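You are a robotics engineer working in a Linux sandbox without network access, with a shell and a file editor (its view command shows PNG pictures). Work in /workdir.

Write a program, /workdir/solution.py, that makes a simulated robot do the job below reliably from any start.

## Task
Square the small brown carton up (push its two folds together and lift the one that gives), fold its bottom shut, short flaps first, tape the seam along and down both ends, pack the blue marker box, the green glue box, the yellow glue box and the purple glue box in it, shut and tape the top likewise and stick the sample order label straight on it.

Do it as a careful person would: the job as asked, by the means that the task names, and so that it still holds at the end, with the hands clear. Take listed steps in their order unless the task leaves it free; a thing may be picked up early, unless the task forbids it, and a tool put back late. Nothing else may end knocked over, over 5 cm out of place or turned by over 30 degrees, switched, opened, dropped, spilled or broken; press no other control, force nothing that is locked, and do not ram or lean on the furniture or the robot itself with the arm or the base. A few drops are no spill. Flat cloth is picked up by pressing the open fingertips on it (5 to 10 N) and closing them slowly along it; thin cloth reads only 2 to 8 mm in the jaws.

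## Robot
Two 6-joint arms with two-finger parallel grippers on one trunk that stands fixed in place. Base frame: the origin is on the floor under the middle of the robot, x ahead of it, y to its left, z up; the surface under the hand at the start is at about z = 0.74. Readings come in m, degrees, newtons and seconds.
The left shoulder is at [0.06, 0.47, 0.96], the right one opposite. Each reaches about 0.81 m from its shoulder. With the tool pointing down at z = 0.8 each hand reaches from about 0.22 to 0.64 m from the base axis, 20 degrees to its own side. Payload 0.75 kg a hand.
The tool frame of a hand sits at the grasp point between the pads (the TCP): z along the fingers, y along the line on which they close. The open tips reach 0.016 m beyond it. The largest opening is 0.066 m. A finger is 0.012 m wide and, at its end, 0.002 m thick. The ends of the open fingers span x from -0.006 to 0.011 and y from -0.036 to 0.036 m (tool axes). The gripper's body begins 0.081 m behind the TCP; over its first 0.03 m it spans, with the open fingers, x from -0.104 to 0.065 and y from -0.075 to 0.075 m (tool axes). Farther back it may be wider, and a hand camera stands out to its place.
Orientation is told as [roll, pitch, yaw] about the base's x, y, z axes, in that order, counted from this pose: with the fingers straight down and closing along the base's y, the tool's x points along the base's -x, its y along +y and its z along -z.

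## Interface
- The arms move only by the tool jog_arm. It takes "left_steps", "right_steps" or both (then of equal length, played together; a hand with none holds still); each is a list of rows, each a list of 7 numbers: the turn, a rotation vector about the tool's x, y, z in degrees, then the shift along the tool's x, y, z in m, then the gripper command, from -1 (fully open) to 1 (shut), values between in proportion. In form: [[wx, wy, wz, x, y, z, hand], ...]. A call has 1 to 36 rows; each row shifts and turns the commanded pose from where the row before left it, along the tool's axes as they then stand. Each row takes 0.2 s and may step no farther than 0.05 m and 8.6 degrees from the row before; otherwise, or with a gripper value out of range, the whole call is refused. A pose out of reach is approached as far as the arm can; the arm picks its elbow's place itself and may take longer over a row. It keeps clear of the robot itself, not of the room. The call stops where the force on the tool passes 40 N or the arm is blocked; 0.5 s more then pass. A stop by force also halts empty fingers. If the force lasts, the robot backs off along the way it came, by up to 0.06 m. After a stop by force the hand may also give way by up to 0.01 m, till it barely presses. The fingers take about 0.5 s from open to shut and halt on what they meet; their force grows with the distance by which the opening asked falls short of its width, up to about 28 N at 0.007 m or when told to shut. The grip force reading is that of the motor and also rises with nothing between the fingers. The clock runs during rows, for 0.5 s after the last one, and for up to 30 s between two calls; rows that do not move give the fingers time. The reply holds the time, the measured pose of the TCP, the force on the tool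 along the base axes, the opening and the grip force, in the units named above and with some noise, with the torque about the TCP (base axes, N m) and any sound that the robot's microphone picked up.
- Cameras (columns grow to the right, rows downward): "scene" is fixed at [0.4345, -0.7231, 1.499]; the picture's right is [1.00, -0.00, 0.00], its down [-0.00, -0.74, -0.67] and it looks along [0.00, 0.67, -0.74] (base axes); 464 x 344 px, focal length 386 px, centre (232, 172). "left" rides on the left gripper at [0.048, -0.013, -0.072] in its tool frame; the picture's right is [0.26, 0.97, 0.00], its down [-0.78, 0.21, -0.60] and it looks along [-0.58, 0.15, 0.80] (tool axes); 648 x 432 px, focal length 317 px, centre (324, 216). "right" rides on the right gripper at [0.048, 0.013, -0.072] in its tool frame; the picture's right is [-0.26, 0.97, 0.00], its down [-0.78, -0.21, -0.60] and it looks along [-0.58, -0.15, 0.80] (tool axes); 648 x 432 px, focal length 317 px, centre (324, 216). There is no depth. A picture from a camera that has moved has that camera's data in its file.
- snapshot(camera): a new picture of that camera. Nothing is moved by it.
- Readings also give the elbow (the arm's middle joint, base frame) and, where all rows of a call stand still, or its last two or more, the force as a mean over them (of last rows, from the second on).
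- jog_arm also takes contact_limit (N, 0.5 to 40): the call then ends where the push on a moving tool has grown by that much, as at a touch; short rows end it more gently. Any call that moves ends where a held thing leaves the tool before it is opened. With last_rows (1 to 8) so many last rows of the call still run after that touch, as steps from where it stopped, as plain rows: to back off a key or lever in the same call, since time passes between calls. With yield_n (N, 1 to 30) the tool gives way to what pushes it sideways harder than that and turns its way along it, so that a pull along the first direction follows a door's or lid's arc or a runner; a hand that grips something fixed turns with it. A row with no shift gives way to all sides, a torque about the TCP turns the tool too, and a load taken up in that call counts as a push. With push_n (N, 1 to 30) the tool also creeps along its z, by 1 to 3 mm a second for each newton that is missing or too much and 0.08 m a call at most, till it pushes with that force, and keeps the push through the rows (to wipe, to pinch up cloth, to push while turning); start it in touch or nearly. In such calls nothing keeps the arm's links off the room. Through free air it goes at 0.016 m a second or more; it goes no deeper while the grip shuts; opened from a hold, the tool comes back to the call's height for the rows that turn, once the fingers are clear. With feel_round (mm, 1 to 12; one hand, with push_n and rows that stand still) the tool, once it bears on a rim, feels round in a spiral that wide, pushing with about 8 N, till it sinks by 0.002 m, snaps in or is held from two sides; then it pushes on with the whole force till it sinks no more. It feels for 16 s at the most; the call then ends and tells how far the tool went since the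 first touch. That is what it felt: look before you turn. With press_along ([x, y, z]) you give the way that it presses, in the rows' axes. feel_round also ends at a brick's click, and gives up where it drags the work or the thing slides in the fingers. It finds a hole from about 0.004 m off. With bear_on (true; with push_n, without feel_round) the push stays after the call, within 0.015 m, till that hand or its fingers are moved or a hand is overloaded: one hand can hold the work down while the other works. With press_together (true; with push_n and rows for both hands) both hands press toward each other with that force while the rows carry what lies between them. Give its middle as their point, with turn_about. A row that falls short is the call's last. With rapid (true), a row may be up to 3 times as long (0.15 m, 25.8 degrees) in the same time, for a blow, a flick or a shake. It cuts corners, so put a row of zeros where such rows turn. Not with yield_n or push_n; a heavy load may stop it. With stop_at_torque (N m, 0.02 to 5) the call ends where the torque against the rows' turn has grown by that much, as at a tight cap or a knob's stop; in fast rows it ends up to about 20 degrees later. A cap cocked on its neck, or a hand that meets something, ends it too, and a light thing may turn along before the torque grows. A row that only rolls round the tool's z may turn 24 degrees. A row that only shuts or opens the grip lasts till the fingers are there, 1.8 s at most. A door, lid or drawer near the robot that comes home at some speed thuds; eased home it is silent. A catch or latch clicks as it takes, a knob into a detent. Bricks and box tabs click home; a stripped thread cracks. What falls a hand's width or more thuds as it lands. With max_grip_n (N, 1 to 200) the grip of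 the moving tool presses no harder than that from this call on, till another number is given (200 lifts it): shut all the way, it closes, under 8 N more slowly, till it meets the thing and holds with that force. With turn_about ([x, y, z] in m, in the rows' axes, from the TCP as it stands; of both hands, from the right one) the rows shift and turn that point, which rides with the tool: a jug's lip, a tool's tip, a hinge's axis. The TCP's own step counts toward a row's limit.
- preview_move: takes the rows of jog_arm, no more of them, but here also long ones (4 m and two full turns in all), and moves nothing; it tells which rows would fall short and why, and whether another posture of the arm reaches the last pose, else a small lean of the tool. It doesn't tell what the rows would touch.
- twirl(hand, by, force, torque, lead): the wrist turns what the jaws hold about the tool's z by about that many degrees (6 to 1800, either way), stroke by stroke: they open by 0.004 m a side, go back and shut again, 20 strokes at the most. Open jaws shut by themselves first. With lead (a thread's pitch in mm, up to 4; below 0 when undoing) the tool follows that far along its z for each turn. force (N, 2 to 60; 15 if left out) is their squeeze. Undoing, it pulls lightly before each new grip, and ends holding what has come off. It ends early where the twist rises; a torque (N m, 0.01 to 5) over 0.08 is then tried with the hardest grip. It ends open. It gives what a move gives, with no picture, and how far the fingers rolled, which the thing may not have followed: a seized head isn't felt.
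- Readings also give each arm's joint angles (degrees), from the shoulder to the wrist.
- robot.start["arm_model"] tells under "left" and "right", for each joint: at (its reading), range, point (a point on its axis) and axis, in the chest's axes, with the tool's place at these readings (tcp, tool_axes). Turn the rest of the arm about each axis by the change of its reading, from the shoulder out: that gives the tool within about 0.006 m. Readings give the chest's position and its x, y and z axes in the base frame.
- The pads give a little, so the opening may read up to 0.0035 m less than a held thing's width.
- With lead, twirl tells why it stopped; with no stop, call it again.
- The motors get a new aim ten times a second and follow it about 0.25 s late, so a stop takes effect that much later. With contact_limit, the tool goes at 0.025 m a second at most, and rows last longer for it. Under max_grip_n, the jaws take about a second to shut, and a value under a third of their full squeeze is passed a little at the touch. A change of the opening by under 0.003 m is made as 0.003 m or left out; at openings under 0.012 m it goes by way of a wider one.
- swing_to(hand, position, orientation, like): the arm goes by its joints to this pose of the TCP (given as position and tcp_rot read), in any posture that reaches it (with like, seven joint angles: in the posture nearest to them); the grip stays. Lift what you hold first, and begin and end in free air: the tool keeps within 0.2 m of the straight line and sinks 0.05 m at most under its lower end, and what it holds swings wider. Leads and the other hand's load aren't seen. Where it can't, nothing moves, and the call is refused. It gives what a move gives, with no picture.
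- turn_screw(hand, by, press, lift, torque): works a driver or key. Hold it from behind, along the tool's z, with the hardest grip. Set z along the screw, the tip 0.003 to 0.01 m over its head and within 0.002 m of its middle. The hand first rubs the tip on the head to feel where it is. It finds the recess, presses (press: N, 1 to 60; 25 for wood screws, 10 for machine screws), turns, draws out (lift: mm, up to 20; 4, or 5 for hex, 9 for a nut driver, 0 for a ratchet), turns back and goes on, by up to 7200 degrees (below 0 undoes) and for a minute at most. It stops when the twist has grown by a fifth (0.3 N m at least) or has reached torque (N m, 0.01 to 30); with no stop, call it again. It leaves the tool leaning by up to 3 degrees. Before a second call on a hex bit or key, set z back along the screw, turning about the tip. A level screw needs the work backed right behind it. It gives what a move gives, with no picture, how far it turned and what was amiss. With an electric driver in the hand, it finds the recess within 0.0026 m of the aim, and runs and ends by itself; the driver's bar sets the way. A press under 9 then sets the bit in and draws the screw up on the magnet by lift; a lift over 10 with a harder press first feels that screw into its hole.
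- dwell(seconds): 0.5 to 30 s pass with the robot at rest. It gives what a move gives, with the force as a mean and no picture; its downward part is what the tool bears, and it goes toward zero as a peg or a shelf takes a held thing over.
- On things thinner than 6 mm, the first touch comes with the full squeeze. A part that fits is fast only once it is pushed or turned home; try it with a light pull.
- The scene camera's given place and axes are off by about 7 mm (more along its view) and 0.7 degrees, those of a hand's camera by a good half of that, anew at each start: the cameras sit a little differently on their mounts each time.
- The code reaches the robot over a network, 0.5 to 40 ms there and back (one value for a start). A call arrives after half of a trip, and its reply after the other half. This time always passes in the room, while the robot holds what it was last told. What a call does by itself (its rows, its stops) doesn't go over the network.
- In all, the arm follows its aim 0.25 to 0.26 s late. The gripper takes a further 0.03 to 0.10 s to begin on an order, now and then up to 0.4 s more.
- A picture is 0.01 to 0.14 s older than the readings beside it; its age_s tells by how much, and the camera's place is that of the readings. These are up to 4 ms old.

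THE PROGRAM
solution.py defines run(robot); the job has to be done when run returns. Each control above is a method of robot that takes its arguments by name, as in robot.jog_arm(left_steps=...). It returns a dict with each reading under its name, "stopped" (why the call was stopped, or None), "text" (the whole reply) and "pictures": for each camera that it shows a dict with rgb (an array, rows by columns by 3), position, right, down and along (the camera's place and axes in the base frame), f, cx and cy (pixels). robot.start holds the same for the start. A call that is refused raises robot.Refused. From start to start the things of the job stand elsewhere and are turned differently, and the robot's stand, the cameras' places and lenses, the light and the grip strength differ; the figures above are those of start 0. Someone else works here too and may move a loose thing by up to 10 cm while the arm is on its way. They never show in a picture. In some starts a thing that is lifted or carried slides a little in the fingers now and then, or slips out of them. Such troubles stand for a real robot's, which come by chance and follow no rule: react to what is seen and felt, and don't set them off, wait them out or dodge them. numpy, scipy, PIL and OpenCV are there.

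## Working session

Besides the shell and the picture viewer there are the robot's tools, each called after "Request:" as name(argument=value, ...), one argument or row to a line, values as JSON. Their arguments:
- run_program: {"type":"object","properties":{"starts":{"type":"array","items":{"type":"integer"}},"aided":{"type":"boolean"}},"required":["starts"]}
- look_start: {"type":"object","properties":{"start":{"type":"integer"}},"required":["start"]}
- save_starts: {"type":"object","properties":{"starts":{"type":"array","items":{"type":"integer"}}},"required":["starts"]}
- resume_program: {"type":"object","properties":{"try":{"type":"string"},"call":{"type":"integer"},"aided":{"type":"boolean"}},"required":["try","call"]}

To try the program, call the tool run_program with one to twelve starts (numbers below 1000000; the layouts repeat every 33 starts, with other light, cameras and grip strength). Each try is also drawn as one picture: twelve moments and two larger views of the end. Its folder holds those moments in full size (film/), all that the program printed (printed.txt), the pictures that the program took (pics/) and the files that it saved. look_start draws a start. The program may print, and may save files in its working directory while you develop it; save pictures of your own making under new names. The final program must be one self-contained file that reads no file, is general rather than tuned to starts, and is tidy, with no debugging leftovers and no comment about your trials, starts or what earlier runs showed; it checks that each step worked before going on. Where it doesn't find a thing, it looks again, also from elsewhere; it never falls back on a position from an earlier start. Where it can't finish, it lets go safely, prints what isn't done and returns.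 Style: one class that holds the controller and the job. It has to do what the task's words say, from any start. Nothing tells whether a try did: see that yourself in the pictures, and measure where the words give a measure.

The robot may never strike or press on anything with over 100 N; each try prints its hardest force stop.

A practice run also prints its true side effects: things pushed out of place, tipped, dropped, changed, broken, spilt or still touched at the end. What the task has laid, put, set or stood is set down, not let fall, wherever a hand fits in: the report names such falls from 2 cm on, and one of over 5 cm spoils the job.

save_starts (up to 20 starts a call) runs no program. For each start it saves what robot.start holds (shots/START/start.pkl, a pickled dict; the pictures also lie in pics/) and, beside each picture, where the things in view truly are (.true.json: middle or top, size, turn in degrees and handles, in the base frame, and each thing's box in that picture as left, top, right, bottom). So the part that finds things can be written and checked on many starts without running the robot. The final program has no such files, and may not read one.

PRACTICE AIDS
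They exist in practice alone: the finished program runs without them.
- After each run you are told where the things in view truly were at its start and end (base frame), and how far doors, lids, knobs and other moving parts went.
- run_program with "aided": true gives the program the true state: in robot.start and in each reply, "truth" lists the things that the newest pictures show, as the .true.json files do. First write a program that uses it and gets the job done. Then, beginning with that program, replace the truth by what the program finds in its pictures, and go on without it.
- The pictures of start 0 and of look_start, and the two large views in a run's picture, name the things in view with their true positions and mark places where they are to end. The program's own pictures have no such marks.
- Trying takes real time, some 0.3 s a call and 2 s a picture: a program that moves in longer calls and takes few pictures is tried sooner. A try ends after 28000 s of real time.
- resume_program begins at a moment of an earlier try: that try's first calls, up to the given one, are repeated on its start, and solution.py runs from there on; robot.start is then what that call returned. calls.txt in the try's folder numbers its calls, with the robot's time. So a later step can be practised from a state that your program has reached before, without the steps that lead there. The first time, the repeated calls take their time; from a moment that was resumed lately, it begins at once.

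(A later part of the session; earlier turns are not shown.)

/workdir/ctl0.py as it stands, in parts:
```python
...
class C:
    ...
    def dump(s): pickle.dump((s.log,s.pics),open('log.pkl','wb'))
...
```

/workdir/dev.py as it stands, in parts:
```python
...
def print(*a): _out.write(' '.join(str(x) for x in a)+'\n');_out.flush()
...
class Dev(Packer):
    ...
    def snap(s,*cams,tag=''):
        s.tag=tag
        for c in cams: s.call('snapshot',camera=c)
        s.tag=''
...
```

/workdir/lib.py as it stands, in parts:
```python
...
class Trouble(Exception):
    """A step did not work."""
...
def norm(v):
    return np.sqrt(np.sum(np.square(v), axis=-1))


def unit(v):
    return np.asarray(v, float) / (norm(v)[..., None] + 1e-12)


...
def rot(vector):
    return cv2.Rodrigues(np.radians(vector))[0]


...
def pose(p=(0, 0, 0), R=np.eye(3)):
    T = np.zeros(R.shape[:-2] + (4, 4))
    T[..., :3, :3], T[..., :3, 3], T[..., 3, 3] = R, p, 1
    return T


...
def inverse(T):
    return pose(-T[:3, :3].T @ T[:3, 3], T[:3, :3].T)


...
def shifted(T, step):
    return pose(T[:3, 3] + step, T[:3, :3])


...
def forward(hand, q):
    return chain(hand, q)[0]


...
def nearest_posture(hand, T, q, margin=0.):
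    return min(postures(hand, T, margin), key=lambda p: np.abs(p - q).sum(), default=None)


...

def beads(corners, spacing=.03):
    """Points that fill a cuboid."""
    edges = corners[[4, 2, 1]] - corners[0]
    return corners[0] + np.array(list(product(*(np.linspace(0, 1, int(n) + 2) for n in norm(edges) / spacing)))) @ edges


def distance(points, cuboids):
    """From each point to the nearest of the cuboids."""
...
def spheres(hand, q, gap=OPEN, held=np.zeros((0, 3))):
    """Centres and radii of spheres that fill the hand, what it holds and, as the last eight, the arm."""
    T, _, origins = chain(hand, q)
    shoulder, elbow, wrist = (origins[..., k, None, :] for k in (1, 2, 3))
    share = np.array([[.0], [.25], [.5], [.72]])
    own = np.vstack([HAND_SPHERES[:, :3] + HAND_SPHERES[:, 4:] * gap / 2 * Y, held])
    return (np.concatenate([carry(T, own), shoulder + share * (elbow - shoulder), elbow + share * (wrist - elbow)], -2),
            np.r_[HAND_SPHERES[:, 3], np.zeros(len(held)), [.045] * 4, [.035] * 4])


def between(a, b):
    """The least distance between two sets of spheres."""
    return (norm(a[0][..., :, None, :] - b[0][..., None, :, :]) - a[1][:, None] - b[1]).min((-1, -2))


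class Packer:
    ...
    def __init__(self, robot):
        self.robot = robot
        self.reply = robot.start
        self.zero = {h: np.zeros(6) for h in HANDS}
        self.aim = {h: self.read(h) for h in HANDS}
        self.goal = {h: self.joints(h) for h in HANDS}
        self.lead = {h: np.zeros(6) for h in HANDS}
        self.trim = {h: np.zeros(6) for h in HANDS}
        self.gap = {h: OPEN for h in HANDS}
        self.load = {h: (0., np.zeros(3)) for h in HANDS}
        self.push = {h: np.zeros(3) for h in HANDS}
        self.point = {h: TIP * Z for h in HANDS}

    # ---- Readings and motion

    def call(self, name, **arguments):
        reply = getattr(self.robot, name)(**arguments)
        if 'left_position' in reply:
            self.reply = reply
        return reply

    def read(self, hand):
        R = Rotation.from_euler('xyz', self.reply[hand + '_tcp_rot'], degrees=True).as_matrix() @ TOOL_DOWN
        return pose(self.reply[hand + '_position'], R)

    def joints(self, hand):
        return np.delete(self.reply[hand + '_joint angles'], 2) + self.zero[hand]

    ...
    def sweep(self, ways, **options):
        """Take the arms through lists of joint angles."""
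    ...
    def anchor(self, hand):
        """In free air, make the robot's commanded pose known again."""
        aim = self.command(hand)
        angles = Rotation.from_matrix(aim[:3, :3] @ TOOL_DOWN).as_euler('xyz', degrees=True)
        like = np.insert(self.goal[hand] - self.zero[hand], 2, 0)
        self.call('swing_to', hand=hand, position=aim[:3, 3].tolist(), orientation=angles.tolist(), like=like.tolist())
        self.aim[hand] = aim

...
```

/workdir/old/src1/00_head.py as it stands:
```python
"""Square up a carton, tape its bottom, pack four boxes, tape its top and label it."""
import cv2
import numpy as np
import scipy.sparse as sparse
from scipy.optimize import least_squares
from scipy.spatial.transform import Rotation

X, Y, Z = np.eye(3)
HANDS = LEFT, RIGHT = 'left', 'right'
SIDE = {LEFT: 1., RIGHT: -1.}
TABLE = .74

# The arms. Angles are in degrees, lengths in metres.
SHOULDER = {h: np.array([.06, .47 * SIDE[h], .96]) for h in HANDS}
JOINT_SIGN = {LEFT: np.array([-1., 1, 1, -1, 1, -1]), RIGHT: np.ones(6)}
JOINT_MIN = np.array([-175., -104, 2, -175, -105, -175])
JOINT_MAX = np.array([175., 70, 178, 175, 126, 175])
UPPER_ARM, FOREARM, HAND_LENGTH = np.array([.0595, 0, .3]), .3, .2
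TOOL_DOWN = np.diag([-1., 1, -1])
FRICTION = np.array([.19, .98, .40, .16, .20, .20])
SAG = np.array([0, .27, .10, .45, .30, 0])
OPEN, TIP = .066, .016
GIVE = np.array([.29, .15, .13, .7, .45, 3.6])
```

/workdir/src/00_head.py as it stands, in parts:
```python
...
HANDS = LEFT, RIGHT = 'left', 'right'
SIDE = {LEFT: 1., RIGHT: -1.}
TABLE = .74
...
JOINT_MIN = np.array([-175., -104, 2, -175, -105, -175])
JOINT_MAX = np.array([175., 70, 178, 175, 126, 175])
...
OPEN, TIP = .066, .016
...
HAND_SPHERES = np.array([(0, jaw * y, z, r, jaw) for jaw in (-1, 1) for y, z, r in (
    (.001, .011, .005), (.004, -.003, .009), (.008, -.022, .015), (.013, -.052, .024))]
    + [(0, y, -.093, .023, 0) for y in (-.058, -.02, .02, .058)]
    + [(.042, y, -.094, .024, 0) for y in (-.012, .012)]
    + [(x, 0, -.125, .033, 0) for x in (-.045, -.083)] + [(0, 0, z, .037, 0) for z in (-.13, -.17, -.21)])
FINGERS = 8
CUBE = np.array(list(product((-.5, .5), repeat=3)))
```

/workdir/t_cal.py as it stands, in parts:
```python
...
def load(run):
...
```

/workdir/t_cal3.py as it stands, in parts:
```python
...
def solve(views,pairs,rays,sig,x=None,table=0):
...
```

```bash
cd /workdir && cat >> src/00_head.py <<'E'

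# Postures that show the table from many sides, and the spread of each arm's zero errors and its camera's mount.
SURVEY = np.array([[-8., 3, 81, 29, 105, 50], [-35, -27, 154, 85, 57, 115], [-42, -41, 138, 83, 70, 122],
                   [-14, 25, 68, 87, 106, 68], [31, 14, 68, 33, 109, 40], [29, 36, 66, 5, 71, -92],
                   [65, 12, 87, -58, 88, -87], [65, -38, 139, -91, 22, -133], [70, -8, 130, -121, 30, -111],
                   [68, -18, 132, -41, 45, -3], [13, -13, 100, 14, 88, 13]])
SPREAD = np.array([1.5, .7, .7, 4, 2, 3, .004, .004, .004, .4, .4, .4])
E
cat > src/07_calibration.py <<'E'


# ---- Calibration


def features(view):
    grey = cv2.cvtColor(view.rgb, cv2.COLOR_RGB2GRAY)
    points, keys = cv2.SIFT_create(1500, contrastThreshold=.015, enable_precise_upscale=True).detectAndCompute(grey, None)
    if len(points) < 12:
        return np.ones((2, 3)), np.zeros((2, 128))
    rays = np.c_[(np.array([p.pt for p in points]) - view.centre) / view.f, np.ones(len(points))]
    return rays, np.sqrt(keys / keys.sum(1, keepdims=True))


def shared_points(views):
    """Pairs of views, and the rays along which both see the same point."""
    found, pairs, rays = [features(view) for view in views], [], []
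    for i, j in combinations(range(len(views)), 2):
        (a, b), (A, B) = (found[i][0], found[j][0]), (views[i].pose, views[j].pose)
        alike = found[i][1] @ found[j][1].T
        best, (second, top) = alike.argmax(1), np.partition(alike, -2)[:, -2:].T
        skew = np.cross(unit(a @ A[:3, :3].T), unit(b[best] @ B[:3, :3].T)) @ unit(A[:3, 3] - B[:3, 3])
        k = np.flatnonzero((alike.argmax(0)[best] == np.arange(len(a))) & (1 - top < .6 * (1 - second))
                           & (np.abs(skew) < .2) & (norm(a - b[best]) > .02))
        if len(k) >= 12:
            good = cv2.findEssentialMat(a[k, :2], b[best[k], :2], np.eye(3), cv2.USAC_ACCURATE, .999, .003)[1]
            if good is not None and good.sum() >= 10:
                k = k[good.ravel() > 0][:200]
                pairs += [(i, j)] * len(k)
                rays += list(unit(np.stack([a[k], b[best[k]]], 1)))
    return np.array(pairs), np.array(rays)


def camera_pose(view, errors):
    return forward(view.hand, view.q + errors[:6]) @ view.mount @ pose(errors[6:9], rot(errors[9:]))


def calibration(views):
    """The errors of both arms and their cameras under which the views agree, and the doubt that is left of them."""
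    pairs, rays = shared_points(views)
    if len(pairs) < 200:
        return None, 1.

    def misses(x):
        errors = dict(zip(HANDS, x.reshape(2, -1) * SPREAD))
        T = np.array([camera_pose(view, errors[view.hand]) for view in views])[pairs]
        d = np.einsum('nkij,nkj->nki', T[..., :3, :3], rays)
        normals = np.cross(unit(T[:, :1, :3, 3] - T[:, 1:, :3, 3]), d)
        return views[0].f * np.sum(normals[:, 0] * d[:, 1], 1) / norm(normals.reshape(-1, 6))

    x, prior = np.zeros(24), np.eye(24)
    for scale in np.r_[np.geomspace(30, .5, 12), [.5] * 4]:
        miss = misses(x)
        weight = 1 / np.hypot(scale, miss)
        J = np.array([misses(x + e) - misses(x - e) for e in prior / 1000]).T * 500 * weight[:, None]
        x = x - np.linalg.solve(J.T @ J + prior, J.T @ (miss * weight) + x)
    return dict(zip(HANDS, x.reshape(2, -1) * SPREAD)), np.sqrt(np.diag(np.linalg.inv(J.T @ J + prior)).max())
E
cat > src/30_see.py <<'E'

    # ---- Seeing

    def picture(self, hand):
        shot = self.call('snapshot', camera=hand)['pictures'][hand]
        told = pose(shot['position'], np.column_stack([shot['right'], shot['down'], shot['along']]))
        q = self.joints(hand) - self.zero[hand]
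        view = SimpleNamespace(hand=hand, q=q, mount=inverse(forward(hand, q)) @ told, rgb=np.ascontiguousarray(shot['rgb']),
                               f=shot['f'], centre=np.array([shot['cx'], shot['cy']]) - .5, odds={})
        view.pose = camera_pose(view, self.errors[hand])
        return view

    def calibrate(self):
        """Tour the table with both cameras and work out the arms' errors from what they see."""
        for hand in HANDS:
            self.anchor(hand)
        self.sweep({h: [q + np.array([0, -15, 0, 0, 0, 0]), SURVEY[0]] for h, q in self.goal.items()})
        views = []
        for q in SURVEY:
            self.sweep({h: [q] for h in HANDS})
            views += [self.picture(h) for h in HANDS]
        errors, doubt = calibration(views)
        print(errors, doubt)
        self.errors, self.zero = errors, {h: errors[h][:6] for h in HANDS}
        for hand in HANDS:
            self.goal[hand] = self.goal[hand] + self.zero[hand]
        for view in views:
            view.pose = camera_pose(view, errors[view.hand])
        return views
E
sed -i "s/        self.zero = {h: np.zeros(6) for h in HANDS}/        self.errors = {h: np.zeros(12) for h in HANDS}\n        self.zero = {h: np.zeros(6) for h in HANDS}/" src/10_motion.py
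cat > ex/s1.py <<'E'
def job(c):
    c.snap('scene')
    V=c.calibrate();c.big=V
    pickle.dump(([dict(v.__dict__) for v in V],c.T,c.errors),open('views.pkl','wb'))
E
python3 mk.py ex/s1.py; python3 mk.py lib; python3 - <<'E'
import pickle,numpy as np
from lib import *
np.set_printoptions(precision=2,suppress=True,linewidth=200)
for s in range(33):
    r=pickle.load(open(f'shots/{s}/start.pkl','rb'))
    o=[]
    for h in HANDS:
        q=np.delete(r[h+'_joint angles'],2);Q=np.vstack([np.linspace(q,q+[0,-15,0,0,0,0],5),np.linspace(q+[0,-15,0,0,0,0],SURVEY[0],20)]);P,rr=spheres(h,Q);o.append((P,rr))
    print(s,np.array(r['left_position']),np.array(r['right_position']),'minz %.2f maxx %.2f gap %.2f'%(min((P[...,2]-r).min() for P,r in o),max((P[...,0]+r)[P[...,2]-r<1.03].max() for P,r in o),between(*o).min()))
E
```

```text
0 [0.36 0.21 1.  ] [ 0.34 -0.11  1.04] minz 0.91 maxx 0.38 gap 0.16
1 [0.33 0.12 1.02] [ 0.32 -0.14  1.03] minz 0.91 maxx 0.35 gap 0.10
2 [0.3  0.38 1.05] [0.29 0.02 0.95] minz 0.91 maxx 0.31 gap 0.21
3 [0.37 0.2  1.  ] [ 0.34 -0.1   0.99] minz 0.91 maxx 0.39 gap 0.14
4 [0.37 0.19 1.03] [ 0.33 -0.12  1.  ] minz 0.91 maxx 0.38 gap 0.15
5 [0.43 0.35 1.07] [ 0.29 -0.02  1.05] minz 0.91 maxx 0.15 gap 0.24
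6 [0.39 0.31 0.98] [ 0.28 -0.08  1.06] minz 0.91 maxx 0.41 gap 0.26
7 [0.36 0.33 1.09] [0.35 0.01 0.95] minz 0.91 maxx 0.38 gap 0.19
8 [0.41 0.42 1.07] [ 0.29 -0.03  1.05] minz 0.91 maxx 0.29 gap 0.30
9 [0.36 0.35 1.01] [ 0.29 -0.01  1.07] minz 0.91 maxx 0.37 gap 0.21
10 [0.38 0.18 1.  ] [ 0.26 -0.12  1.08] minz 0.91 maxx 0.40 gap 0.18
11 [0.45 0.31 1.  ] [ 0.35 -0.07  0.98] minz 0.91 maxx 0.48 gap 0.23
12 [0.37 0.29 0.99] [ 0.34 -0.09  1.03] minz 0.91 maxx 0.40 gap 0.23
13 [0.4  0.37 1.06] [ 0.29 -0.01  1.05] minz 0.91 maxx 0.16 gap 0.24
14 [0.38 0.18 1.  ] [ 0.34 -0.1   1.  ] minz 0.91 maxx 0.40 gap 0.12
15 [0.33 0.26 1.04] [ 0.35 -0.04  1.03] minz 0.91 maxx 0.36 gap 0.14
16 [0.35 0.23 1.02] [ 0.28 -0.07  1.05] minz 0.91 maxx 0.36 gap 0.15
17 [0.33 0.26 1.08] [ 0.35 -0.08  1.  ] minz 0.91 maxx 0.36 gap 0.19
18 [0.32 0.16 1.08] [ 0.26 -0.12  1.08] minz 0.91 maxx 0.12 gap 0.13
19 [0.38 0.26 1.01] [ 0.29 -0.03  0.95] minz 0.91 maxx 0.39 gap 0.16
20 [0.37 0.39 0.98] [0.29 0.04 0.95] minz 0.91 maxx 0.39 gap 0.21
21 [0.37 0.2  1.  ] [ 0.33 -0.12  1.04] minz 0.91 maxx 0.38 gap 0.16
22 [0.37 0.47 1.08] [0.29 0.04 0.95] minz 0.91 maxx 0.31 gap 0.30
23 [0.34 0.24 1.07] [ 0.28 -0.08  1.08] minz 0.91 maxx 0.12 gap 0.17
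24 [0.38 0.29 1.08] [ 0.28 -0.07  1.05] minz 0.91 maxx 0.12 gap 0.22
25 [0.31 0.17 1.07] [ 0.29 -0.05  1.05] minz 0.91 maxx 0.13 gap 0.06
26 [0.31 0.74 1.01] [ 0.34 -0.09  1.03] minz 0.91 maxx 0.35 gap 0.52
27 [0.27 0.12 1.08] [ 0.28 -0.07  1.07] minz 0.91 maxx 0.13 gap 0.02
28 [0.36 0.22 1.05] [ 0.28 -0.07  1.06] minz 0.91 maxx 0.12 gap 0.14
29 [0.39 0.35 1.03] [0.29 0.02 0.95] minz 0.91 maxx 0.40 gap 0.20
30 [0.36 0.31 1.06] [ 0.35 -0.06  1.  ] minz 0.91 maxx 0.36 gap 0.21
31 [0.42 0.24 0.98] [ 0.28 -0.06  1.05] minz 0.91 maxx 0.44 gap 0.19
32 [0.38 0.38 1.01] [ 0.35 -0.05  1.01] minz 0.91 maxx 0.40 gap 0.27
```

```bash
cd /workdir && python3 - <<'E'
s=open('src/06_solid.py').read()
s=s.replace("fill the hand, what it holds and, as the last eight, the arm.","fill what the hand holds, the hand and, as the last eight, the arm.")
s=s.replace("np.vstack([HAND_SPHERES[:, :3] + HAND_SPHERES[:, 4:] * gap / 2 * Y, held])","np.vstack([held, HAND_SPHERES[:, :3] + HAND_SPHERES[:, 4:] * gap / 2 * Y])")
s=s.replace("np.r_[HAND_SPHERES[:, 3], np.zeros(len(held)), [.045]","np.r_[np.zeros(len(held)), HAND_SPHERES[:, 3], [.045]")
s=s.replace('''def beads(''','''def block(low, high):
    return np.where(CUBE < 0, low, high)


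def beads(''')
s=s.replace('''    return (norm(a[0][..., :, None, :] - b[0][..., None, :, :]) - a[1][:, None] - b[1]).min((-1, -2))''','''    squares = norm(a[0])[..., None] ** 2 + norm(b[0])[..., None, :] ** 2 - 2 * a[0] @ b[0].swapaxes(-1, -2)
    return (np.sqrt(np.abs(squares)) - a[1][:, None] - b[1]).min((-1, -2))''')
open('src/06_solid.py','w').write(s)
s=open('src/00_head.py').read()
s=s.replace("FINGERS = 8\n","").replace("SIDE = {LEFT: 1., RIGHT: -1.}","SIDE, OTHER = {LEFT: 1., RIGHT: -1.}, {LEFT: RIGHT, RIGHT: LEFT}")
open('src/00_head.py','w').write(s)
s=open('src/10_motion.py').read()
s=s.replace("        self.point = {h: TIP * Z for h in HANDS}\n","""        self.point = {h: TIP * Z for h in HANDS}
        self.held = {h: np.zeros((0, 3)) for h in HANDS}
        self.world = {'table': [block([-1, -2, 0], [2, 2, TABLE])], 'stand': [block([-1, -1, 0], [.2, 1, .83])],
                      'beside': [block([0, .7, 0], [2, 2, .9])], 'leaflet': [block([.62, -.4, 0], [2, .4, 1.02])]}
        self.random = np.random.default_rng(0)
""")
open('src/10_motion.py','w').write(s)
s=open('src/30_see.py').read()
s=s.replace("        self.sweep({h: [q + np.array([0, -15, 0, 0, 0, 0]), SURVEY[0]] for h, q in self.goal.items()})\n","        self.travel({h: SURVEY[0] for h in HANDS})\n")
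open('src/30_see.py','w').write(s)
E
cat > src/20_plan.py <<'E'

    # ---- Planning

    def body(self, hand, q):
        return spheres(hand, q, self.gap[hand], self.held[hand])

    def clearance(self, hand, q, skip=()):
        """How far the arm stays from itself and from the things in the room."""
        centres, radii = self.body(hand, q)
        things = [solid for name, solids in self.world.items() if name not in skip for solid in solids]
        own = between((centres[..., :-11, :], radii[:-11]), (centres[..., -8:, :], radii[-8:]))
        return np.minimum((distance(centres, things) - radii).min(-1), own)

    def spacing(self, q):
        """How far the two arms stay from the distance at which the robot would stop them."""
        return between(*(self.body(h, q[h]) for h in HANDS)) - .015

    def route(self, hand, end, other):
        """Joint angles that lead to a posture past everything and the other arm, or None."""
        def room(q):
            return np.minimum(self.clearance(hand, q), self.spacing({hand: q, OTHER[hand]: other}))

        def free(a, b):
            q = np.linspace(a, b, int(np.abs(b - a).max() / 2) + 2)
            return (room(q) > np.minimum(.025, (at_ends + norm(q[:, None] - ends) / 2000).min(1) - .003)).all()

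        ends = np.array([self.goal[hand], end])
        at_ends = room(ends)
        if free(*ends):
            return [end]
        lifted = [nearest_posture(hand, shifted(T, far * way), q, 2) for q, T in zip(ends, forward(hand, ends))
                  for far in (.04, .08, .14, .2) for way in (Z, -T[:3, 2], unit(Z - X + SIDE[hand] * Y))]
        share = np.clip(self.random.uniform(-.3, 1.3, (400, 1)), 0, 1)
        spread = self.random.normal(size=(400, 6)) * self.random.random((400, 1)) * [35, 25, 25, 40, 30, 40]
        nodes = np.clip(ends[0] + share * (ends[1] - ends[0]) + spread, JOINT_MIN + 4, JOINT_MAX - 4)
        nodes = np.vstack([nodes] + [q for q in lifted if q is not None])
        nodes = np.vstack([ends, nodes[room(nodes) > .03]])
        cost = norm((nodes[:, None] - nodes) * [1.5, 1.5, 1.2, .7, .7, .5]) ** 1.1 + 15
        for _ in range(600):
            after = csgraph.dijkstra(cost, indices=1, return_predecessors=True)[1]
            path = [0]
            while path[-1] >= 0:
                path.append(after[path[-1]])
            if path[-2] != 1:
                break
            legs = sorted(zip(path, path[1:-1]), key=min)
            blocked = next(((a, b) for a, b in legs if not free(nodes[a], nodes[b])), None)
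            if not blocked:
                return list(nodes[path[1:-1]])
            cost[blocked] = cost[blocked[::-1]] = 0
        return None

    def travel(self, ends):
        """Bring one arm or both to these postures through free air."""
        ends = dict(ends)
        while ends:
            for hand in ends:
                fits = self.spacing({hand: ends[hand], OTHER[hand]: self.goal[OTHER[hand]]}) > 0
                way = fits and self.route(hand, ends[hand], self.goal[OTHER[hand]])
                if way:
                    break
            else:
                hand = next((OTHER[h] for h in ends if np.abs(self.goal[OTHER[h]] - REST).max() > 1), None)
                way = hand and self.route(hand, REST, self.goal[OTHER[hand]])
                if not way:
                    raise Trouble('there is no free way for the arms')
            stopped = self.sweep({hand: way})
            if stopped:
                raise Trouble(f'the {hand} arm was stopped on its way: {stopped}')
            if np.abs(self.joints(hand) - way[-1]).max() > 15:
                self.anchor(hand)
            if hand in ends and way[-1] is not REST and np.allclose(way[-1], ends[hand]):
                del ends[hand]
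E
cat >> src/00_head.py <<'E'
REST = np.array([13., -13, 90, 0, 88, 13])
E
python3 mk.py ex/s1.py; python3 mk.py lib; python3 - <<'E'
from lib import *
print(forward(RIGHT,REST))
E
```

```text
[[-0.96765008 -0.00746857  0.25218553  0.38598966]
 [ 0.00746857  0.99827575  0.05822162 -0.39473936]
 [-0.25218553  0.05822162 -0.96592583  1.13999576]
 [ 0.          0.          0.          1.        ]]
```

Request:
run_program(
  starts=[0,3,5,10,13,15,18,19,20,26,27,32],
  aided=true,
)

```text
start 0: the program ran to its end; ended at 44 s after 38 calls; force stops 0; side effects: none; picture: runs/065_start0/film.png
truly, at the start (base frame, m): small brown carton middle [0.323, -0.036, 0.742], turned -93.0 degrees; blue marker box middle [0.556, 0.23, 0.76], turned 36.0 degrees; small brown carton inside top [0.278, -0.034, 0.828], turned -93.0 degrees; green glue box middle [0.3, 0.333, 0.761], turned 77.0 degrees; yellow glue box middle [0.402, 0.186, 0.754], turned -17.0 degrees; purple glue box middle [0.444, 0.334, 0.754], turned -5.0 degrees; sample order label middle [0.513, -0.393, 0.815], turned -82.0 degrees; small brown carton back wall middle [0.314, -0.206, 0.752], turned to 178.0 degrees (shut 90.0, open 0.0); small brown carton left wall middle [0.324, -0.001, 0.749], turned to 2.0 degrees (shut 90.0, open 0.0); small brown carton back top flap middle [0.408, -0.211, 0.752], turned to 0.0 degrees (shut 90.0, open 0.0); small brown carton front top flap middle [0.416, -0.041, 0.742], turned to 0.0 degrees (shut 90.0, open 0.0); small brown carton left top flap middle [0.414, -0.006, 0.749], turned to 0.0 degrees (shut 90.0, open 0.0); small brown carton back bottom flap middle [0.221, -0.201, 0.752], turned to 0.0 degrees (shut 90.0, open 0.0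); small brown carton right wall middle [0.313, -0.241, 0.745], turned to 2.0 degrees (shut 90.0, open 0.0); small brown carton front bottom flap middle [0.229, -0.032, 0.742], turned to 0.0 degrees (shut 90.0, open 0.0); small brown carton left bottom flap middle [0.235, 0.003, 0.749], turned to 0.0 degrees (shut 90.0, open 0.0)
truly, at the end (base frame, m): blue marker box middle [0.556, 0.23, 0.76], turned 36.0 degrees; green glue box middle [0.3, 0.333, 0.761], turned 77.0 degrees; yellow glue box middle [0.402, 0.186, 0.754], turned -17.0 degrees; purple glue box middle [0.444, 0.334, 0.754], turned -5.0 degrees; sample order label middle [0.513, -0.393, 0.815], turned -82.0 degrees; small brown carton right wall middle [0.313, -0.241, 0.745], turned to 2.0 degrees (shut 90.0, open 0.0); small brown carton right top flap middle [0.402, -0.246, 0.745], turned to -0.0 degrees (shut 90.0, open 0.0); label feeder middle [0.539, -0.389, 0.777], turned -82.0 degrees; small brown carton back wall middle [0.314, -0.206, 0.752], turned to 178.0 degrees (shut 90.0, open 0.0); small brown carton back top flap middle [0.408, -0.211, 0.752], turned to 0.0 degrees (shut 90.0, open 0.0); small brown carton right bottom flap middle [0.223, -0.237, 0.745], turned to -0.0 degrees (shut 90.0, open 0.0); blue tape gun middle [0.405, -0.565, 0.769], turned 4.0 degrees; small brown carton back bottom flap middle [0.221, -0.201, 0.752], turned to 0.0 degrees (shut 90.0, open 0.0)
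truly, parts that move: small brown carton back wall turns from 90 (shut) to 0 (open) degrees: 178 at the start, 178 to 178 on the way, 178 at the end; small brown carton left wall turns from 90 (shut) to 0 (open) degrees: 2 at the start, 2 to 2 on the way, 2 at the end; small brown carton back top flap turns from 90 (shut) to 0 (open) degrees: 0 at the start, 0 to 0 on the way, 0 at the end; small brown carton front top flap turns from 90 (shut) to 0 (open) degrees: 0 at the start, 0 to 0 on the way, 0 at the end; small brown carton left top flap turns from 90 (shut) to 0 (open) degrees: 0 at the start, 0 to 0 on the way, 0 at the end; small brown carton back bottom flap turns from 90 (shut) to 0 (open) degrees: 0 at the start, 0 to 0 on the way, 0 at the end; small brown carton right wall turns from 90 (shut) to 0 (open) degrees: 2 at the start, 2 to 2 on the way, 2 at the end; small brown carton front bottom flap turns from 90 (shut) to 0 (open) degrees: 0 at the start, 0 to 0 on the way, 0 at the end

start 3: the program ran to its end; ended at 45 s after 38 calls; force stops 0; side effects: none; picture: runs/065_start3/film.png
truly, at the start (base frame, m): small brown carton middle [0.331, -0.041, 0.742], turned -75.0 degrees; blue marker box middle [0.467, 0.415, 0.76], turned 49.0 degrees; small brown carton inside top [0.288, -0.053, 0.828], turned -75.0 degrees; green glue box middle [0.577, 0.003, 0.761], turned 27.0 degrees; yellow glue box middle [0.268, 0.207, 0.754], turned -159.0 degrees; purple glue box middle [0.282, 0.362, 0.754], turned -131.0 degrees; sample order label middle [0.482, -0.383, 0.815], turned -81.0 degrees; small brown carton left wall middle [0.322, -0.007, 0.749], turned to 2.0 degrees (shut 90.0, open 0.0); small brown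 carton back wall middle [0.374, -0.206, 0.752], turned to 178.0 degrees (shut 90.0, open 0.0); small brown carton front bottom flap middle [0.24, -0.065, 0.742], turned to 0.0 degrees (shut 90.0, open 0.0); small brown carton left bottom flap middle [0.235, -0.03, 0.749], turned to 0.0 degrees (shut 90.0, open 0.0); small brown carton front top flap middle [0.421, -0.017, 0.742], turned to 0.0 degrees (shut 90.0, open 0.0); small brown carton left top flap middle [0.409, 0.016, 0.749], turned to 0.0 degrees (shut 90.0, open 0.0); small brown carton back bottom flap middle [0.283, -0.229, 0.752], turned to 0.0 degrees (shut 90.0, open 0.0); small brown carton back top flap middle [0.465, -0.182, 0.752], turned to 0.0 degrees (shut 90.0, open 0.0); label feeder middle [0.508, -0.379, 0.777], turned -81.0 degrees
truly, at the end (base frame, m): small brown carton middle [0.331, -0.041, 0.742], turned -75.0 degrees; blue marker box middle [0.467, 0.415, 0.76], turned 49.0 degrees; green glue box middle [0.577, 0.003, 0.761], turned 27.0 degrees; yellow glue box middle [0.268, 0.207, 0.754], turned -159.0 degrees; purple glue box middle [0.282, 0.362, 0.754], turned -131.0 degrees; sample order label middle [0.482, -0.383, 0.815], turned -81.0 degrees; label feeder middle [0.508, -0.379, 0.777], turned -81.0 degrees; small brown carton back bottom flap middle [0.283, -0.229, 0.752], turned to 0.0 degrees (shut 90.0, open 0.0); blue tape gun middle [0.391, -0.525, 0.769], turned 0.0 degrees; small brown carton back wall middle [0.374, -0.206, 0.752], turned to 178.0 degrees (shut 90.0, open 0.0); small brown carton back top flap middle [0.465, -0.182, 0.752], turned to 0.0 degrees (shut 90.0, open 0.0)
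truly, parts that move: small brown carton left wall turns from 90 (shut) to 0 (open) degrees: 2 at the start, 2 to 2 on the way, 2 at the end; small brown carton back wall turns from 90 (shut) to 0 (open) degrees: 178 at the start, 178 to 178 on the way, 178 at the end; small brown carton front bottom flap turns from 90 (shut) to 0 (open) degrees: 0 at the start, 0 to 0 on the way, 0 at the end; small brown carton left bottom flap turns from 90 (shut) to 0 (open) degrees: 0 at the start, 0 to 0 on the way, 0 at the end; small brown carton front top flap turns from 90 (shut) to 0 (open) degrees: 0 at the start, 0 to 0 on the way, 0 at the end; small brown carton left top flap turns from 90 (shut) to 0 (open) degrees: 0 at the start, 0 to 0 on the way, 0 at the end; small brown carton back bottom flap turns from 90 (shut) to 0 (open) degrees: 0 at the start, 0 to 0 on the way, 0 at the end; small brown carton back top flap turns from 90 (shut) to 0 (open) degrees: 0 at the start, 0 to 0 on the way, 0 at the end

start 5: the program ran to its end; ended at 45 s after 38 calls; force stops 0; side effects: none; picture: runs/065_start5/film.png
truly, at the start (base frame, m): blue marker box middle [0.618, 0.383, 0.76], turned 100.0 degrees; small brown carton inside top [0.301, 0.062, 0.828], turned -75.0 degrees; green glue box middle [0.552, 0.028, 0.761], turned -62.0 degrees; yellow glue box middle [0.323, 0.302, 0.754], turned -103.0 degrees; purple glue box middle [0.266, 0.462, 0.754], turned 16.0 degrees; sample order label middle [0.385, -0.283, 0.815], turned -86.0 degrees; small brown carton back bottom flap middle [0.297, -0.115, 0.752], turned to 0.0 degrees (shut 90.0, open 0.0); small brown carton front bottom flap middle [0.254, 0.049, 0.742], turned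 to 0.0 degrees (shut 90.0, open 0.0); small brown carton left bottom flap middle [0.248, 0.084, 0.749], turned to 0.0 degrees (shut 90.0, open 0.0); small brown carton back wall middle [0.387, -0.091, 0.752], turned to 178.0 degrees (shut 90.0, open 0.0); small brown carton left wall middle [0.335, 0.107, 0.749], turned to 2.0 degrees (shut 90.0, open 0.0); small brown carton back top flap middle [0.478, -0.067, 0.752], turned to 0.0 degrees (shut 90.0, open 0.0); small brown carton front top flap middle [0.435, 0.097, 0.742], turned to 0.0 degrees (shut 90.0, open 0.0); small brown carton left top flap middle [0.422, 0.13, 0.749], turned to 0.0 degrees (shut 90.0, open 0.0); small brown carton right top flap middle [0.483, -0.102, 0.745], turned to -0.0 degrees (shut 90.0, open 0.0); label feeder middle [0.411, -0.281, 0.777], turned -86.0 degrees
truly, at the end (base frame, m): small brown carton middle [0.344, 0.073, 0.742], turned -75.0 degrees; blue marker box middle [0.618, 0.383, 0.76], turned 100.0 degrees; green glue box middle [0.552, 0.028, 0.761], turned -62.0 degrees; yellow glue box middle [0.323, 0.302, 0.754], turned -103.0 degrees; purple glue box middle [0.266, 0.462, 0.754], turned 16.0 degrees; sample order label middle [0.385, -0.283, 0.815], turned -86.0 degrees; label feeder middle [0.411, -0.281, 0.777], turned -86.0 degrees; blue tape gun middle [0.476, -0.477, 0.769], turned 17.0 degrees; small brown carton left top flap middle [0.422, 0.13, 0.749], turned to 0.0 degrees (shut 90.0, open 0.0); small brown carton back bottom flap middle [0.297, -0.115, 0.752], turned to 0.0 degrees (shut 90.0, open 0.0); small brown carton left wall middle [0.335, 0.107, 0.749], turned to 2.0 degrees (shut 90.0, open 0.0); small brown carton back wall middle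 [0.387, -0.091, 0.752], turned to 178.0 degrees (shut 90.0, open 0.0); small brown carton front top flap middle [0.435, 0.097, 0.742], turned to 0.0 degrees (shut 90.0, open 0.0); small brown carton left bottom flap middle [0.248, 0.084, 0.749], turned to 0.0 degrees (shut 90.0, open 0.0); small brown carton right top flap middle [0.483, -0.102, 0.745], turned to -0.0 degrees (shut 90.0, open 0.0)
truly, parts that move: small brown carton back bottom flap turns from 90 (shut) to 0 (open) degrees: 0 at the start, 0 to 0 on the way, 0 at the end; small brown carton front bottom flap turns from 90 (shut) to 0 (open) degrees: 0 at the start, 0 to 0 on the way, 0 at the end; small brown carton left bottom flap turns from 90 (shut) to 0 (open) degrees: 0 at the start, 0 to 0 on the way, 0 at the end; small brown carton back wall turns from 90 (shut) to 0 (open) degrees: 178 at the start, 178 to 178 on the way, 178 at the end; small brown carton left wall turns from 90 (shut) to 0 (open) degrees: 2 at the start, 2 to 2 on the way, 2 at the end; small brown carton back top flap turns from 90 (shut) to 0 (open) degrees: 0 at the start, 0 to 0 on the way, 0 at the end; small brown carton front top flap turns from 90 (shut) to 0 (open) degrees: 0 at the start, 0 to 0 on the way, 0 at the end; small brown carton left top flap turns from 90 (shut) to 0 (open) degrees: 0 at the start, 0 to 0 on the way, 0 at the end

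start 10: the program ran to its end; ended at 45 s after 38 calls; force stops 0; side effects: none; picture: runs/065_start10/film.png
truly, at the start (base frame, m): small brown carton middle [0.514, -0.007, 0.742], turned -90.0 degrees; blue marker box middle [0.581, 0.208, 0.76], turned -157.0 degrees; small brown carton inside top [0.47, -0.007, 0.828], turned -90.0 degrees; green glue box middle [0.377, 0.303, 0.761], turned -11.0 degrees; yellow glue box middle [0.364, 0.178, 0.754], turned 53.0 degrees; purple glue box middle [0.322, -0.038, 0.754], turned -84.0 degrees; sample order label middle [0.476, -0.377, 0.815], turned -103.0 degrees; small brown carton left bottom flap middle [0.425, 0.029, 0.749], turned to 0.0 degrees (shut 90.0, open 0.0); small brown carton front bottom flap middle [0.421, -0.006, 0.742], turned to 0.0 degrees (shut 90.0, open 0.0); small brown carton left wall middle [0.515, 0.028, 0.749], turned to 2.0 degrees (shut 90.0, open 0.0); small brown carton back bottom flap middle [0.419, -0.176, 0.752], turned to 0.0 degrees (shut 90.0, open 0.0); small brown carton left top flap middle [0.605, 0.028, 0.749], turned to 0.0 degrees (shut 90.0, open 0.0); small brown carton front top flap middle [0.608, -0.008, 0.742], turned to 0.0 degrees (shut 90.0, open 0.0); small brown carton back wall middle [0.513, -0.177, 0.752], turned to 178.0 degrees (shut 90.0, open 0.0)
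truly, at the end (base frame, m): small brown carton middle [0.514, -0.007, 0.742], turned -90.0 degrees; blue marker box middle [0.581, 0.208, 0.76], turned -157.0 degrees; small brown carton inside top [0.47, -0.007, 0.828], turned -90.0 degrees; green glue box middle [0.377, 0.303, 0.761], turned -11.0 degrees; yellow glue box middle [0.364, 0.178, 0.754], turned 53.0 degrees; purple glue box middle [0.322, -0.038, 0.754], turned -84.0 degrees; sample order label middle [0.476, -0.377, 0.815], turned -103.0 degrees; label feeder middle [0.501, -0.383, 0.777], turned -103.0 degrees; small brown carton right bottom flap middle [0.423, -0.211, 0.745], turned to -0.0 degrees (shut 90.0, open 0.0); small brown carton back bottom flap middle [0.419, -0.176, 0.752], turned to 0.0 degrees (shut 90.0, open 0.0); small brown carton back wall middle [0.513, -0.177, 0.752], turned to 178.0 degrees (shut 90.0, open 0.0); blue tape gun middle [0.486, -0.582, 0.769], turned -2.0 degrees
truly, parts that move: small brown carton left bottom flap turns from 90 (shut) to 0 (open) degrees: 0 at the start, 0 to 0 on the way, 0 at the end; small brown carton front bottom flap turns from 90 (shut) to 0 (open) degrees: 0 at the start, 0 to 0 on the way, 0 at the end; small brown carton left wall turns from 90 (shut) to 0 (open) degrees: 2 at the start, 2 to 2 on the way, 2 at the end; small brown carton back bottom flap turns from 90 (shut) to 0 (open) degrees: 0 at the start, 0 to 0 on the way, 0 at the end; small brown carton left top flap turns from 90 (shut) to 0 (open) degrees: 0 at the start, 0 to 0 on the way, 0 at the end; small brown carton front top flap turns from 90 (shut) to 0 (open) degrees: 0 at the start, 0 to 0 on the way, 0 at the end; small brown carton back wall turns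 from 90 (shut) to 0 (open) degrees: 178 at the start, 178 to 178 on the way, 178 at the end; small brown carton right bottom flap turns from 90 (shut) to 0 (open) degrees: -0 at the start, -0 to -0 on the way, -0 at the end

start 13: the program ran to its end; ended at 46 s after 38 calls; force stops 0; side effects: none; picture: runs/065_start13/film.png
truly, at the start (base frame, m): small brown carton middle [0.48, 0.075, 0.742], turned -90.0 degrees; blue marker box middle [0.534, 0.261, 0.76], turned 159.0 degrees; small brown carton inside top [0.435, 0.075, 0.828], turned -90.0 degrees; green glue box middle [0.647, 0.401, 0.761], turned 89.0 degrees; yellow glue box middle [0.415, 0.478, 0.754], turned 133.0 degrees; purple glue box middle [0.543, 0.452, 0.754], turned -77.0 degrees; sample order label middle [0.575, -0.31, 0.815], turned -90.0 degrees; small brown carton back bottom flap middle [0.386, -0.095, 0.752], turned to 0.0 degrees (shut 90.0, open 0.0); small brown carton front bottom flap middle [0.386, 0.075, 0.742], turned to 0.0 degrees (shut 90.0, open 0.0); small brown carton left bottom flap middle [0.39, 0.11, 0.749], turned to 0.0 degrees (shut 90.0, open 0.0); small brown carton right bottom flap middle [0.39, -0.13, 0.745], turned to -0.0 degrees (shut 90.0, open 0.0); small brown carton back wall middle [0.48, -0.095, 0.752], turned to 178.0 degrees (shut 90.0, open 0.0); small brown carton left wall middle [0.48, 0.11, 0.749], turned to 2.0 degrees (shut 90.0, open 0.0); small brown carton right wall middle [0.48, -0.13, 0.745], turned to 2.0 degrees (shut 90.0, open 0.0); small brown carton back top flap middle [0.574, -0.095, 0.752], turned to 0.0 degrees (shut 90.0, open 0.0); small brown carton front top flap middle [0.574,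 0.075, 0.742], turned to 0.0 degrees (shut 90.0, open 0.0)
truly, at the end (base frame, m): small brown carton middle [0.48, 0.075, 0.742], turned -90.0 degrees; blue marker box middle [0.534, 0.261, 0.76], turned 159.0 degrees; small brown carton inside top [0.435, 0.075, 0.828], turned -90.0 degrees; green glue box middle [0.647, 0.401, 0.761], turned 89.0 degrees; yellow glue box middle [0.415, 0.478, 0.754], turned 133.0 degrees; purple glue box middle [0.543, 0.452, 0.754], turned -77.0 degrees; sample order label middle [0.575, -0.31, 0.815], turned -90.0 degrees; blue tape gun middle [0.494, -0.446, 0.769], turned 10.0 degrees; label feeder middle [0.601, -0.31, 0.777], turned -90.0 degrees; small brown carton right bottom flap middle [0.39, -0.13, 0.745], turned to -0.0 degrees (shut 90.0, open 0.0); small brown carton left bottom flap middle [0.39, 0.11, 0.749], turned to 0.0 degrees (shut 90.0, open 0.0); small brown carton back bottom flap middle [0.386, -0.095, 0.752], turned to 0.0 degrees (shut 90.0, open 0.0); small brown carton right wall middle [0.48, -0.13, 0.745], turned to 2.0 degrees (shut 90.0, open 0.0); small brown carton left wall middle [0.48, 0.11, 0.749], turned to 2.0 degrees (shut 90.0, open 0.0); small brown carton back wall middle [0.48, -0.095, 0.752], turned to 178.0 degrees (shut 90.0, open 0.0); small brown carton front bottom flap middle [0.386, 0.075, 0.742], turned to 0.0 degrees (shut 90.0, open 0.0)
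truly, parts that move: small brown carton back bottom flap turns from 90 (shut) to 0 (open) degrees: 0 at the start, 0 to 0 on the way, 0 at the end; small brown carton front bottom flap turns from 90 (shut) to 0 (open) degrees: 0 at the start, 0 to 0 on the way, 0 at the end; small brown carton left bottom flap turns from 90 (shut) to 0 (open) degrees: 0 at the start, 0 to 0 on the way, 0 at the end; small brown carton right bottom flap turns from 90 (shut) to 0 (open) degrees: -0 at the start, -0 to -0 on the way, -0 at the end; small brown carton back wall turns from 90 (shut) to 0 (open) degrees: 178 at the start, 178 to 178 on the way, 178 at the end; small brown carton left wall turns from 90 (shut) to 0 (open) degrees: 2 at the start, 2 to 2 on the way, 2 at the end; small brown carton right wall turns from 90 (shut) to 0 (open) degrees: 2 at the start, 2 to 2 on the way, 2 at the end; small brown carton back top flap turns from 90 (shut) to 0 (open) degrees: 0 at the start, 0 to 0 on the way, 0 at the end

start 15: the program ran to its end; ended at 45 s after 38 calls; force stops 0; side effects: none; picture: runs/065_start15/film.png
truly, at the start (base frame, m): small brown carton middle [0.411, 0.04, 0.742], turned -75.0 degrees; blue marker box middle [0.644, 0.133, 0.76], turned -18.0 degrees; small brown carton inside top [0.368, 0.029, 0.828], turned -75.0 degrees; green glue box middle [0.691, 0.393, 0.761], turned -167.0 degrees; yellow glue box middle [0.385, 0.25, 0.754], turned 104.0 degrees; purple glue box middle [0.488, 0.458, 0.754], turned -69.0 degrees; sample order label middle [0.628, -0.34, 0.815], turned -66.0 degrees; small brown carton front bottom flap middle [0.32, 0.016, 0.742], turned to 0.0 degrees (shut 90.0, open 0.0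); small brown carton back bottom flap middle [0.364, -0.148, 0.752], turned to 0.0 degrees (shut 90.0, open 0.0); small brown carton left bottom flap middle [0.315, 0.051, 0.749], turned to 0.0 degrees (shut 90.0, open 0.0); small brown carton back wall middle [0.455, -0.124, 0.752], turned to 178.0 degrees (shut 90.0, open 0.0); small brown carton left wall middle [0.402, 0.074, 0.749], turned to 2.0 degrees (shut 90.0, open 0.0); small brown carton right bottom flap middle [0.377, -0.181, 0.745], turned to -0.0 degrees (shut 90.0, open 0.0); small brown carton right wall middle [0.464, -0.158, 0.745], turned to 2.0 degrees (shut 90.0, open 0.0); small brown carton front top flap middle [0.502, 0.064, 0.742], turned to 0.0 degrees (shut 90.0, open 0.0); small brown carton left top flap middle [0.489, 0.097, 0.749], turned to 0.0 degrees (shut 90.0, open 0.0)
truly, at the end (base frame, m): small brown carton middle [0.411, 0.04, 0.742], turned -75.0 degrees; blue marker box middle [0.644, 0.133, 0.76], turned -18.0 degrees; small brown carton inside top [0.368, 0.029, 0.828], turned -75.0 degrees; green glue box middle [0.691, 0.393, 0.761], turned -167.0 degrees; yellow glue box middle [0.385, 0.25, 0.754], turned 104.0 degrees; purple glue box middle [0.488, 0.458, 0.754], turned -69.0 degrees; sample order label middle [0.628, -0.34, 0.815], turned -66.0 degrees; small brown carton right bottom flap middle [0.377, -0.181, 0.745], turned to -0.0 degrees (shut 90.0, open 0.0); small brown carton back bottom flap middle [0.364, -0.148, 0.752], turned to 0.0 degrees (shut 90.0, open 0.0); small brown carton right wall middle [0.464, -0.158, 0.745], turned to 2.0 degrees (shut 90.0, open 0.0); small brown carton back wall middle [0.455, -0.124, 0.752], turned to 178.0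 degrees (shut 90.0, open 0.0); blue tape gun middle [0.56, -0.524, 0.769], turned 5.0 degrees; label feeder middle [0.651, -0.33, 0.777], turned -66.0 degrees; small brown carton left wall middle [0.402, 0.074, 0.749], turned to 2.0 degrees (shut 90.0, open 0.0); small brown carton left top flap middle [0.489, 0.097, 0.749], turned to 0.0 degrees (shut 90.0, open 0.0)
truly, parts that move: small brown carton front bottom flap turns from 90 (shut) to 0 (open) degrees: 0 at the start, 0 to 0 on the way, 0 at the end; small brown carton back bottom flap turns from 90 (shut) to 0 (open) degrees: 0 at the start, 0 to 0 on the way, 0 at the end; small brown carton left bottom flap turns from 90 (shut) to 0 (open) degrees: 0 at the start, 0 to 0 on the way, 0 at the end; small brown carton back wall turns from 90 (shut) to 0 (open) degrees: 178 at the start, 178 to 178 on the way, 178 at the end; small brown carton left wall turns from 90 (shut) to 0 (open) degrees: 2 at the start, 2 to 2 on the way, 2 at the end; small brown carton right bottom flap turns from 90 (shut) to 0 (open) degrees: -0 at the start, -0 to -0 on the way, -0 at the end; small brown carton right wall turns from 90 (shut) to 0 (open) degrees: 2 at the start, 2 to 2 on the way, 2 at the end; small brown carton front top flap turns from 90 (shut) to 0 (open) degrees: 0 at the start, 0 to 0 on the way, 0 at the end

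start 18: the program ran to its end; ended at 44 s after 38 calls; force stops 0; side effects: none; picture: runs/065_start18/film.png
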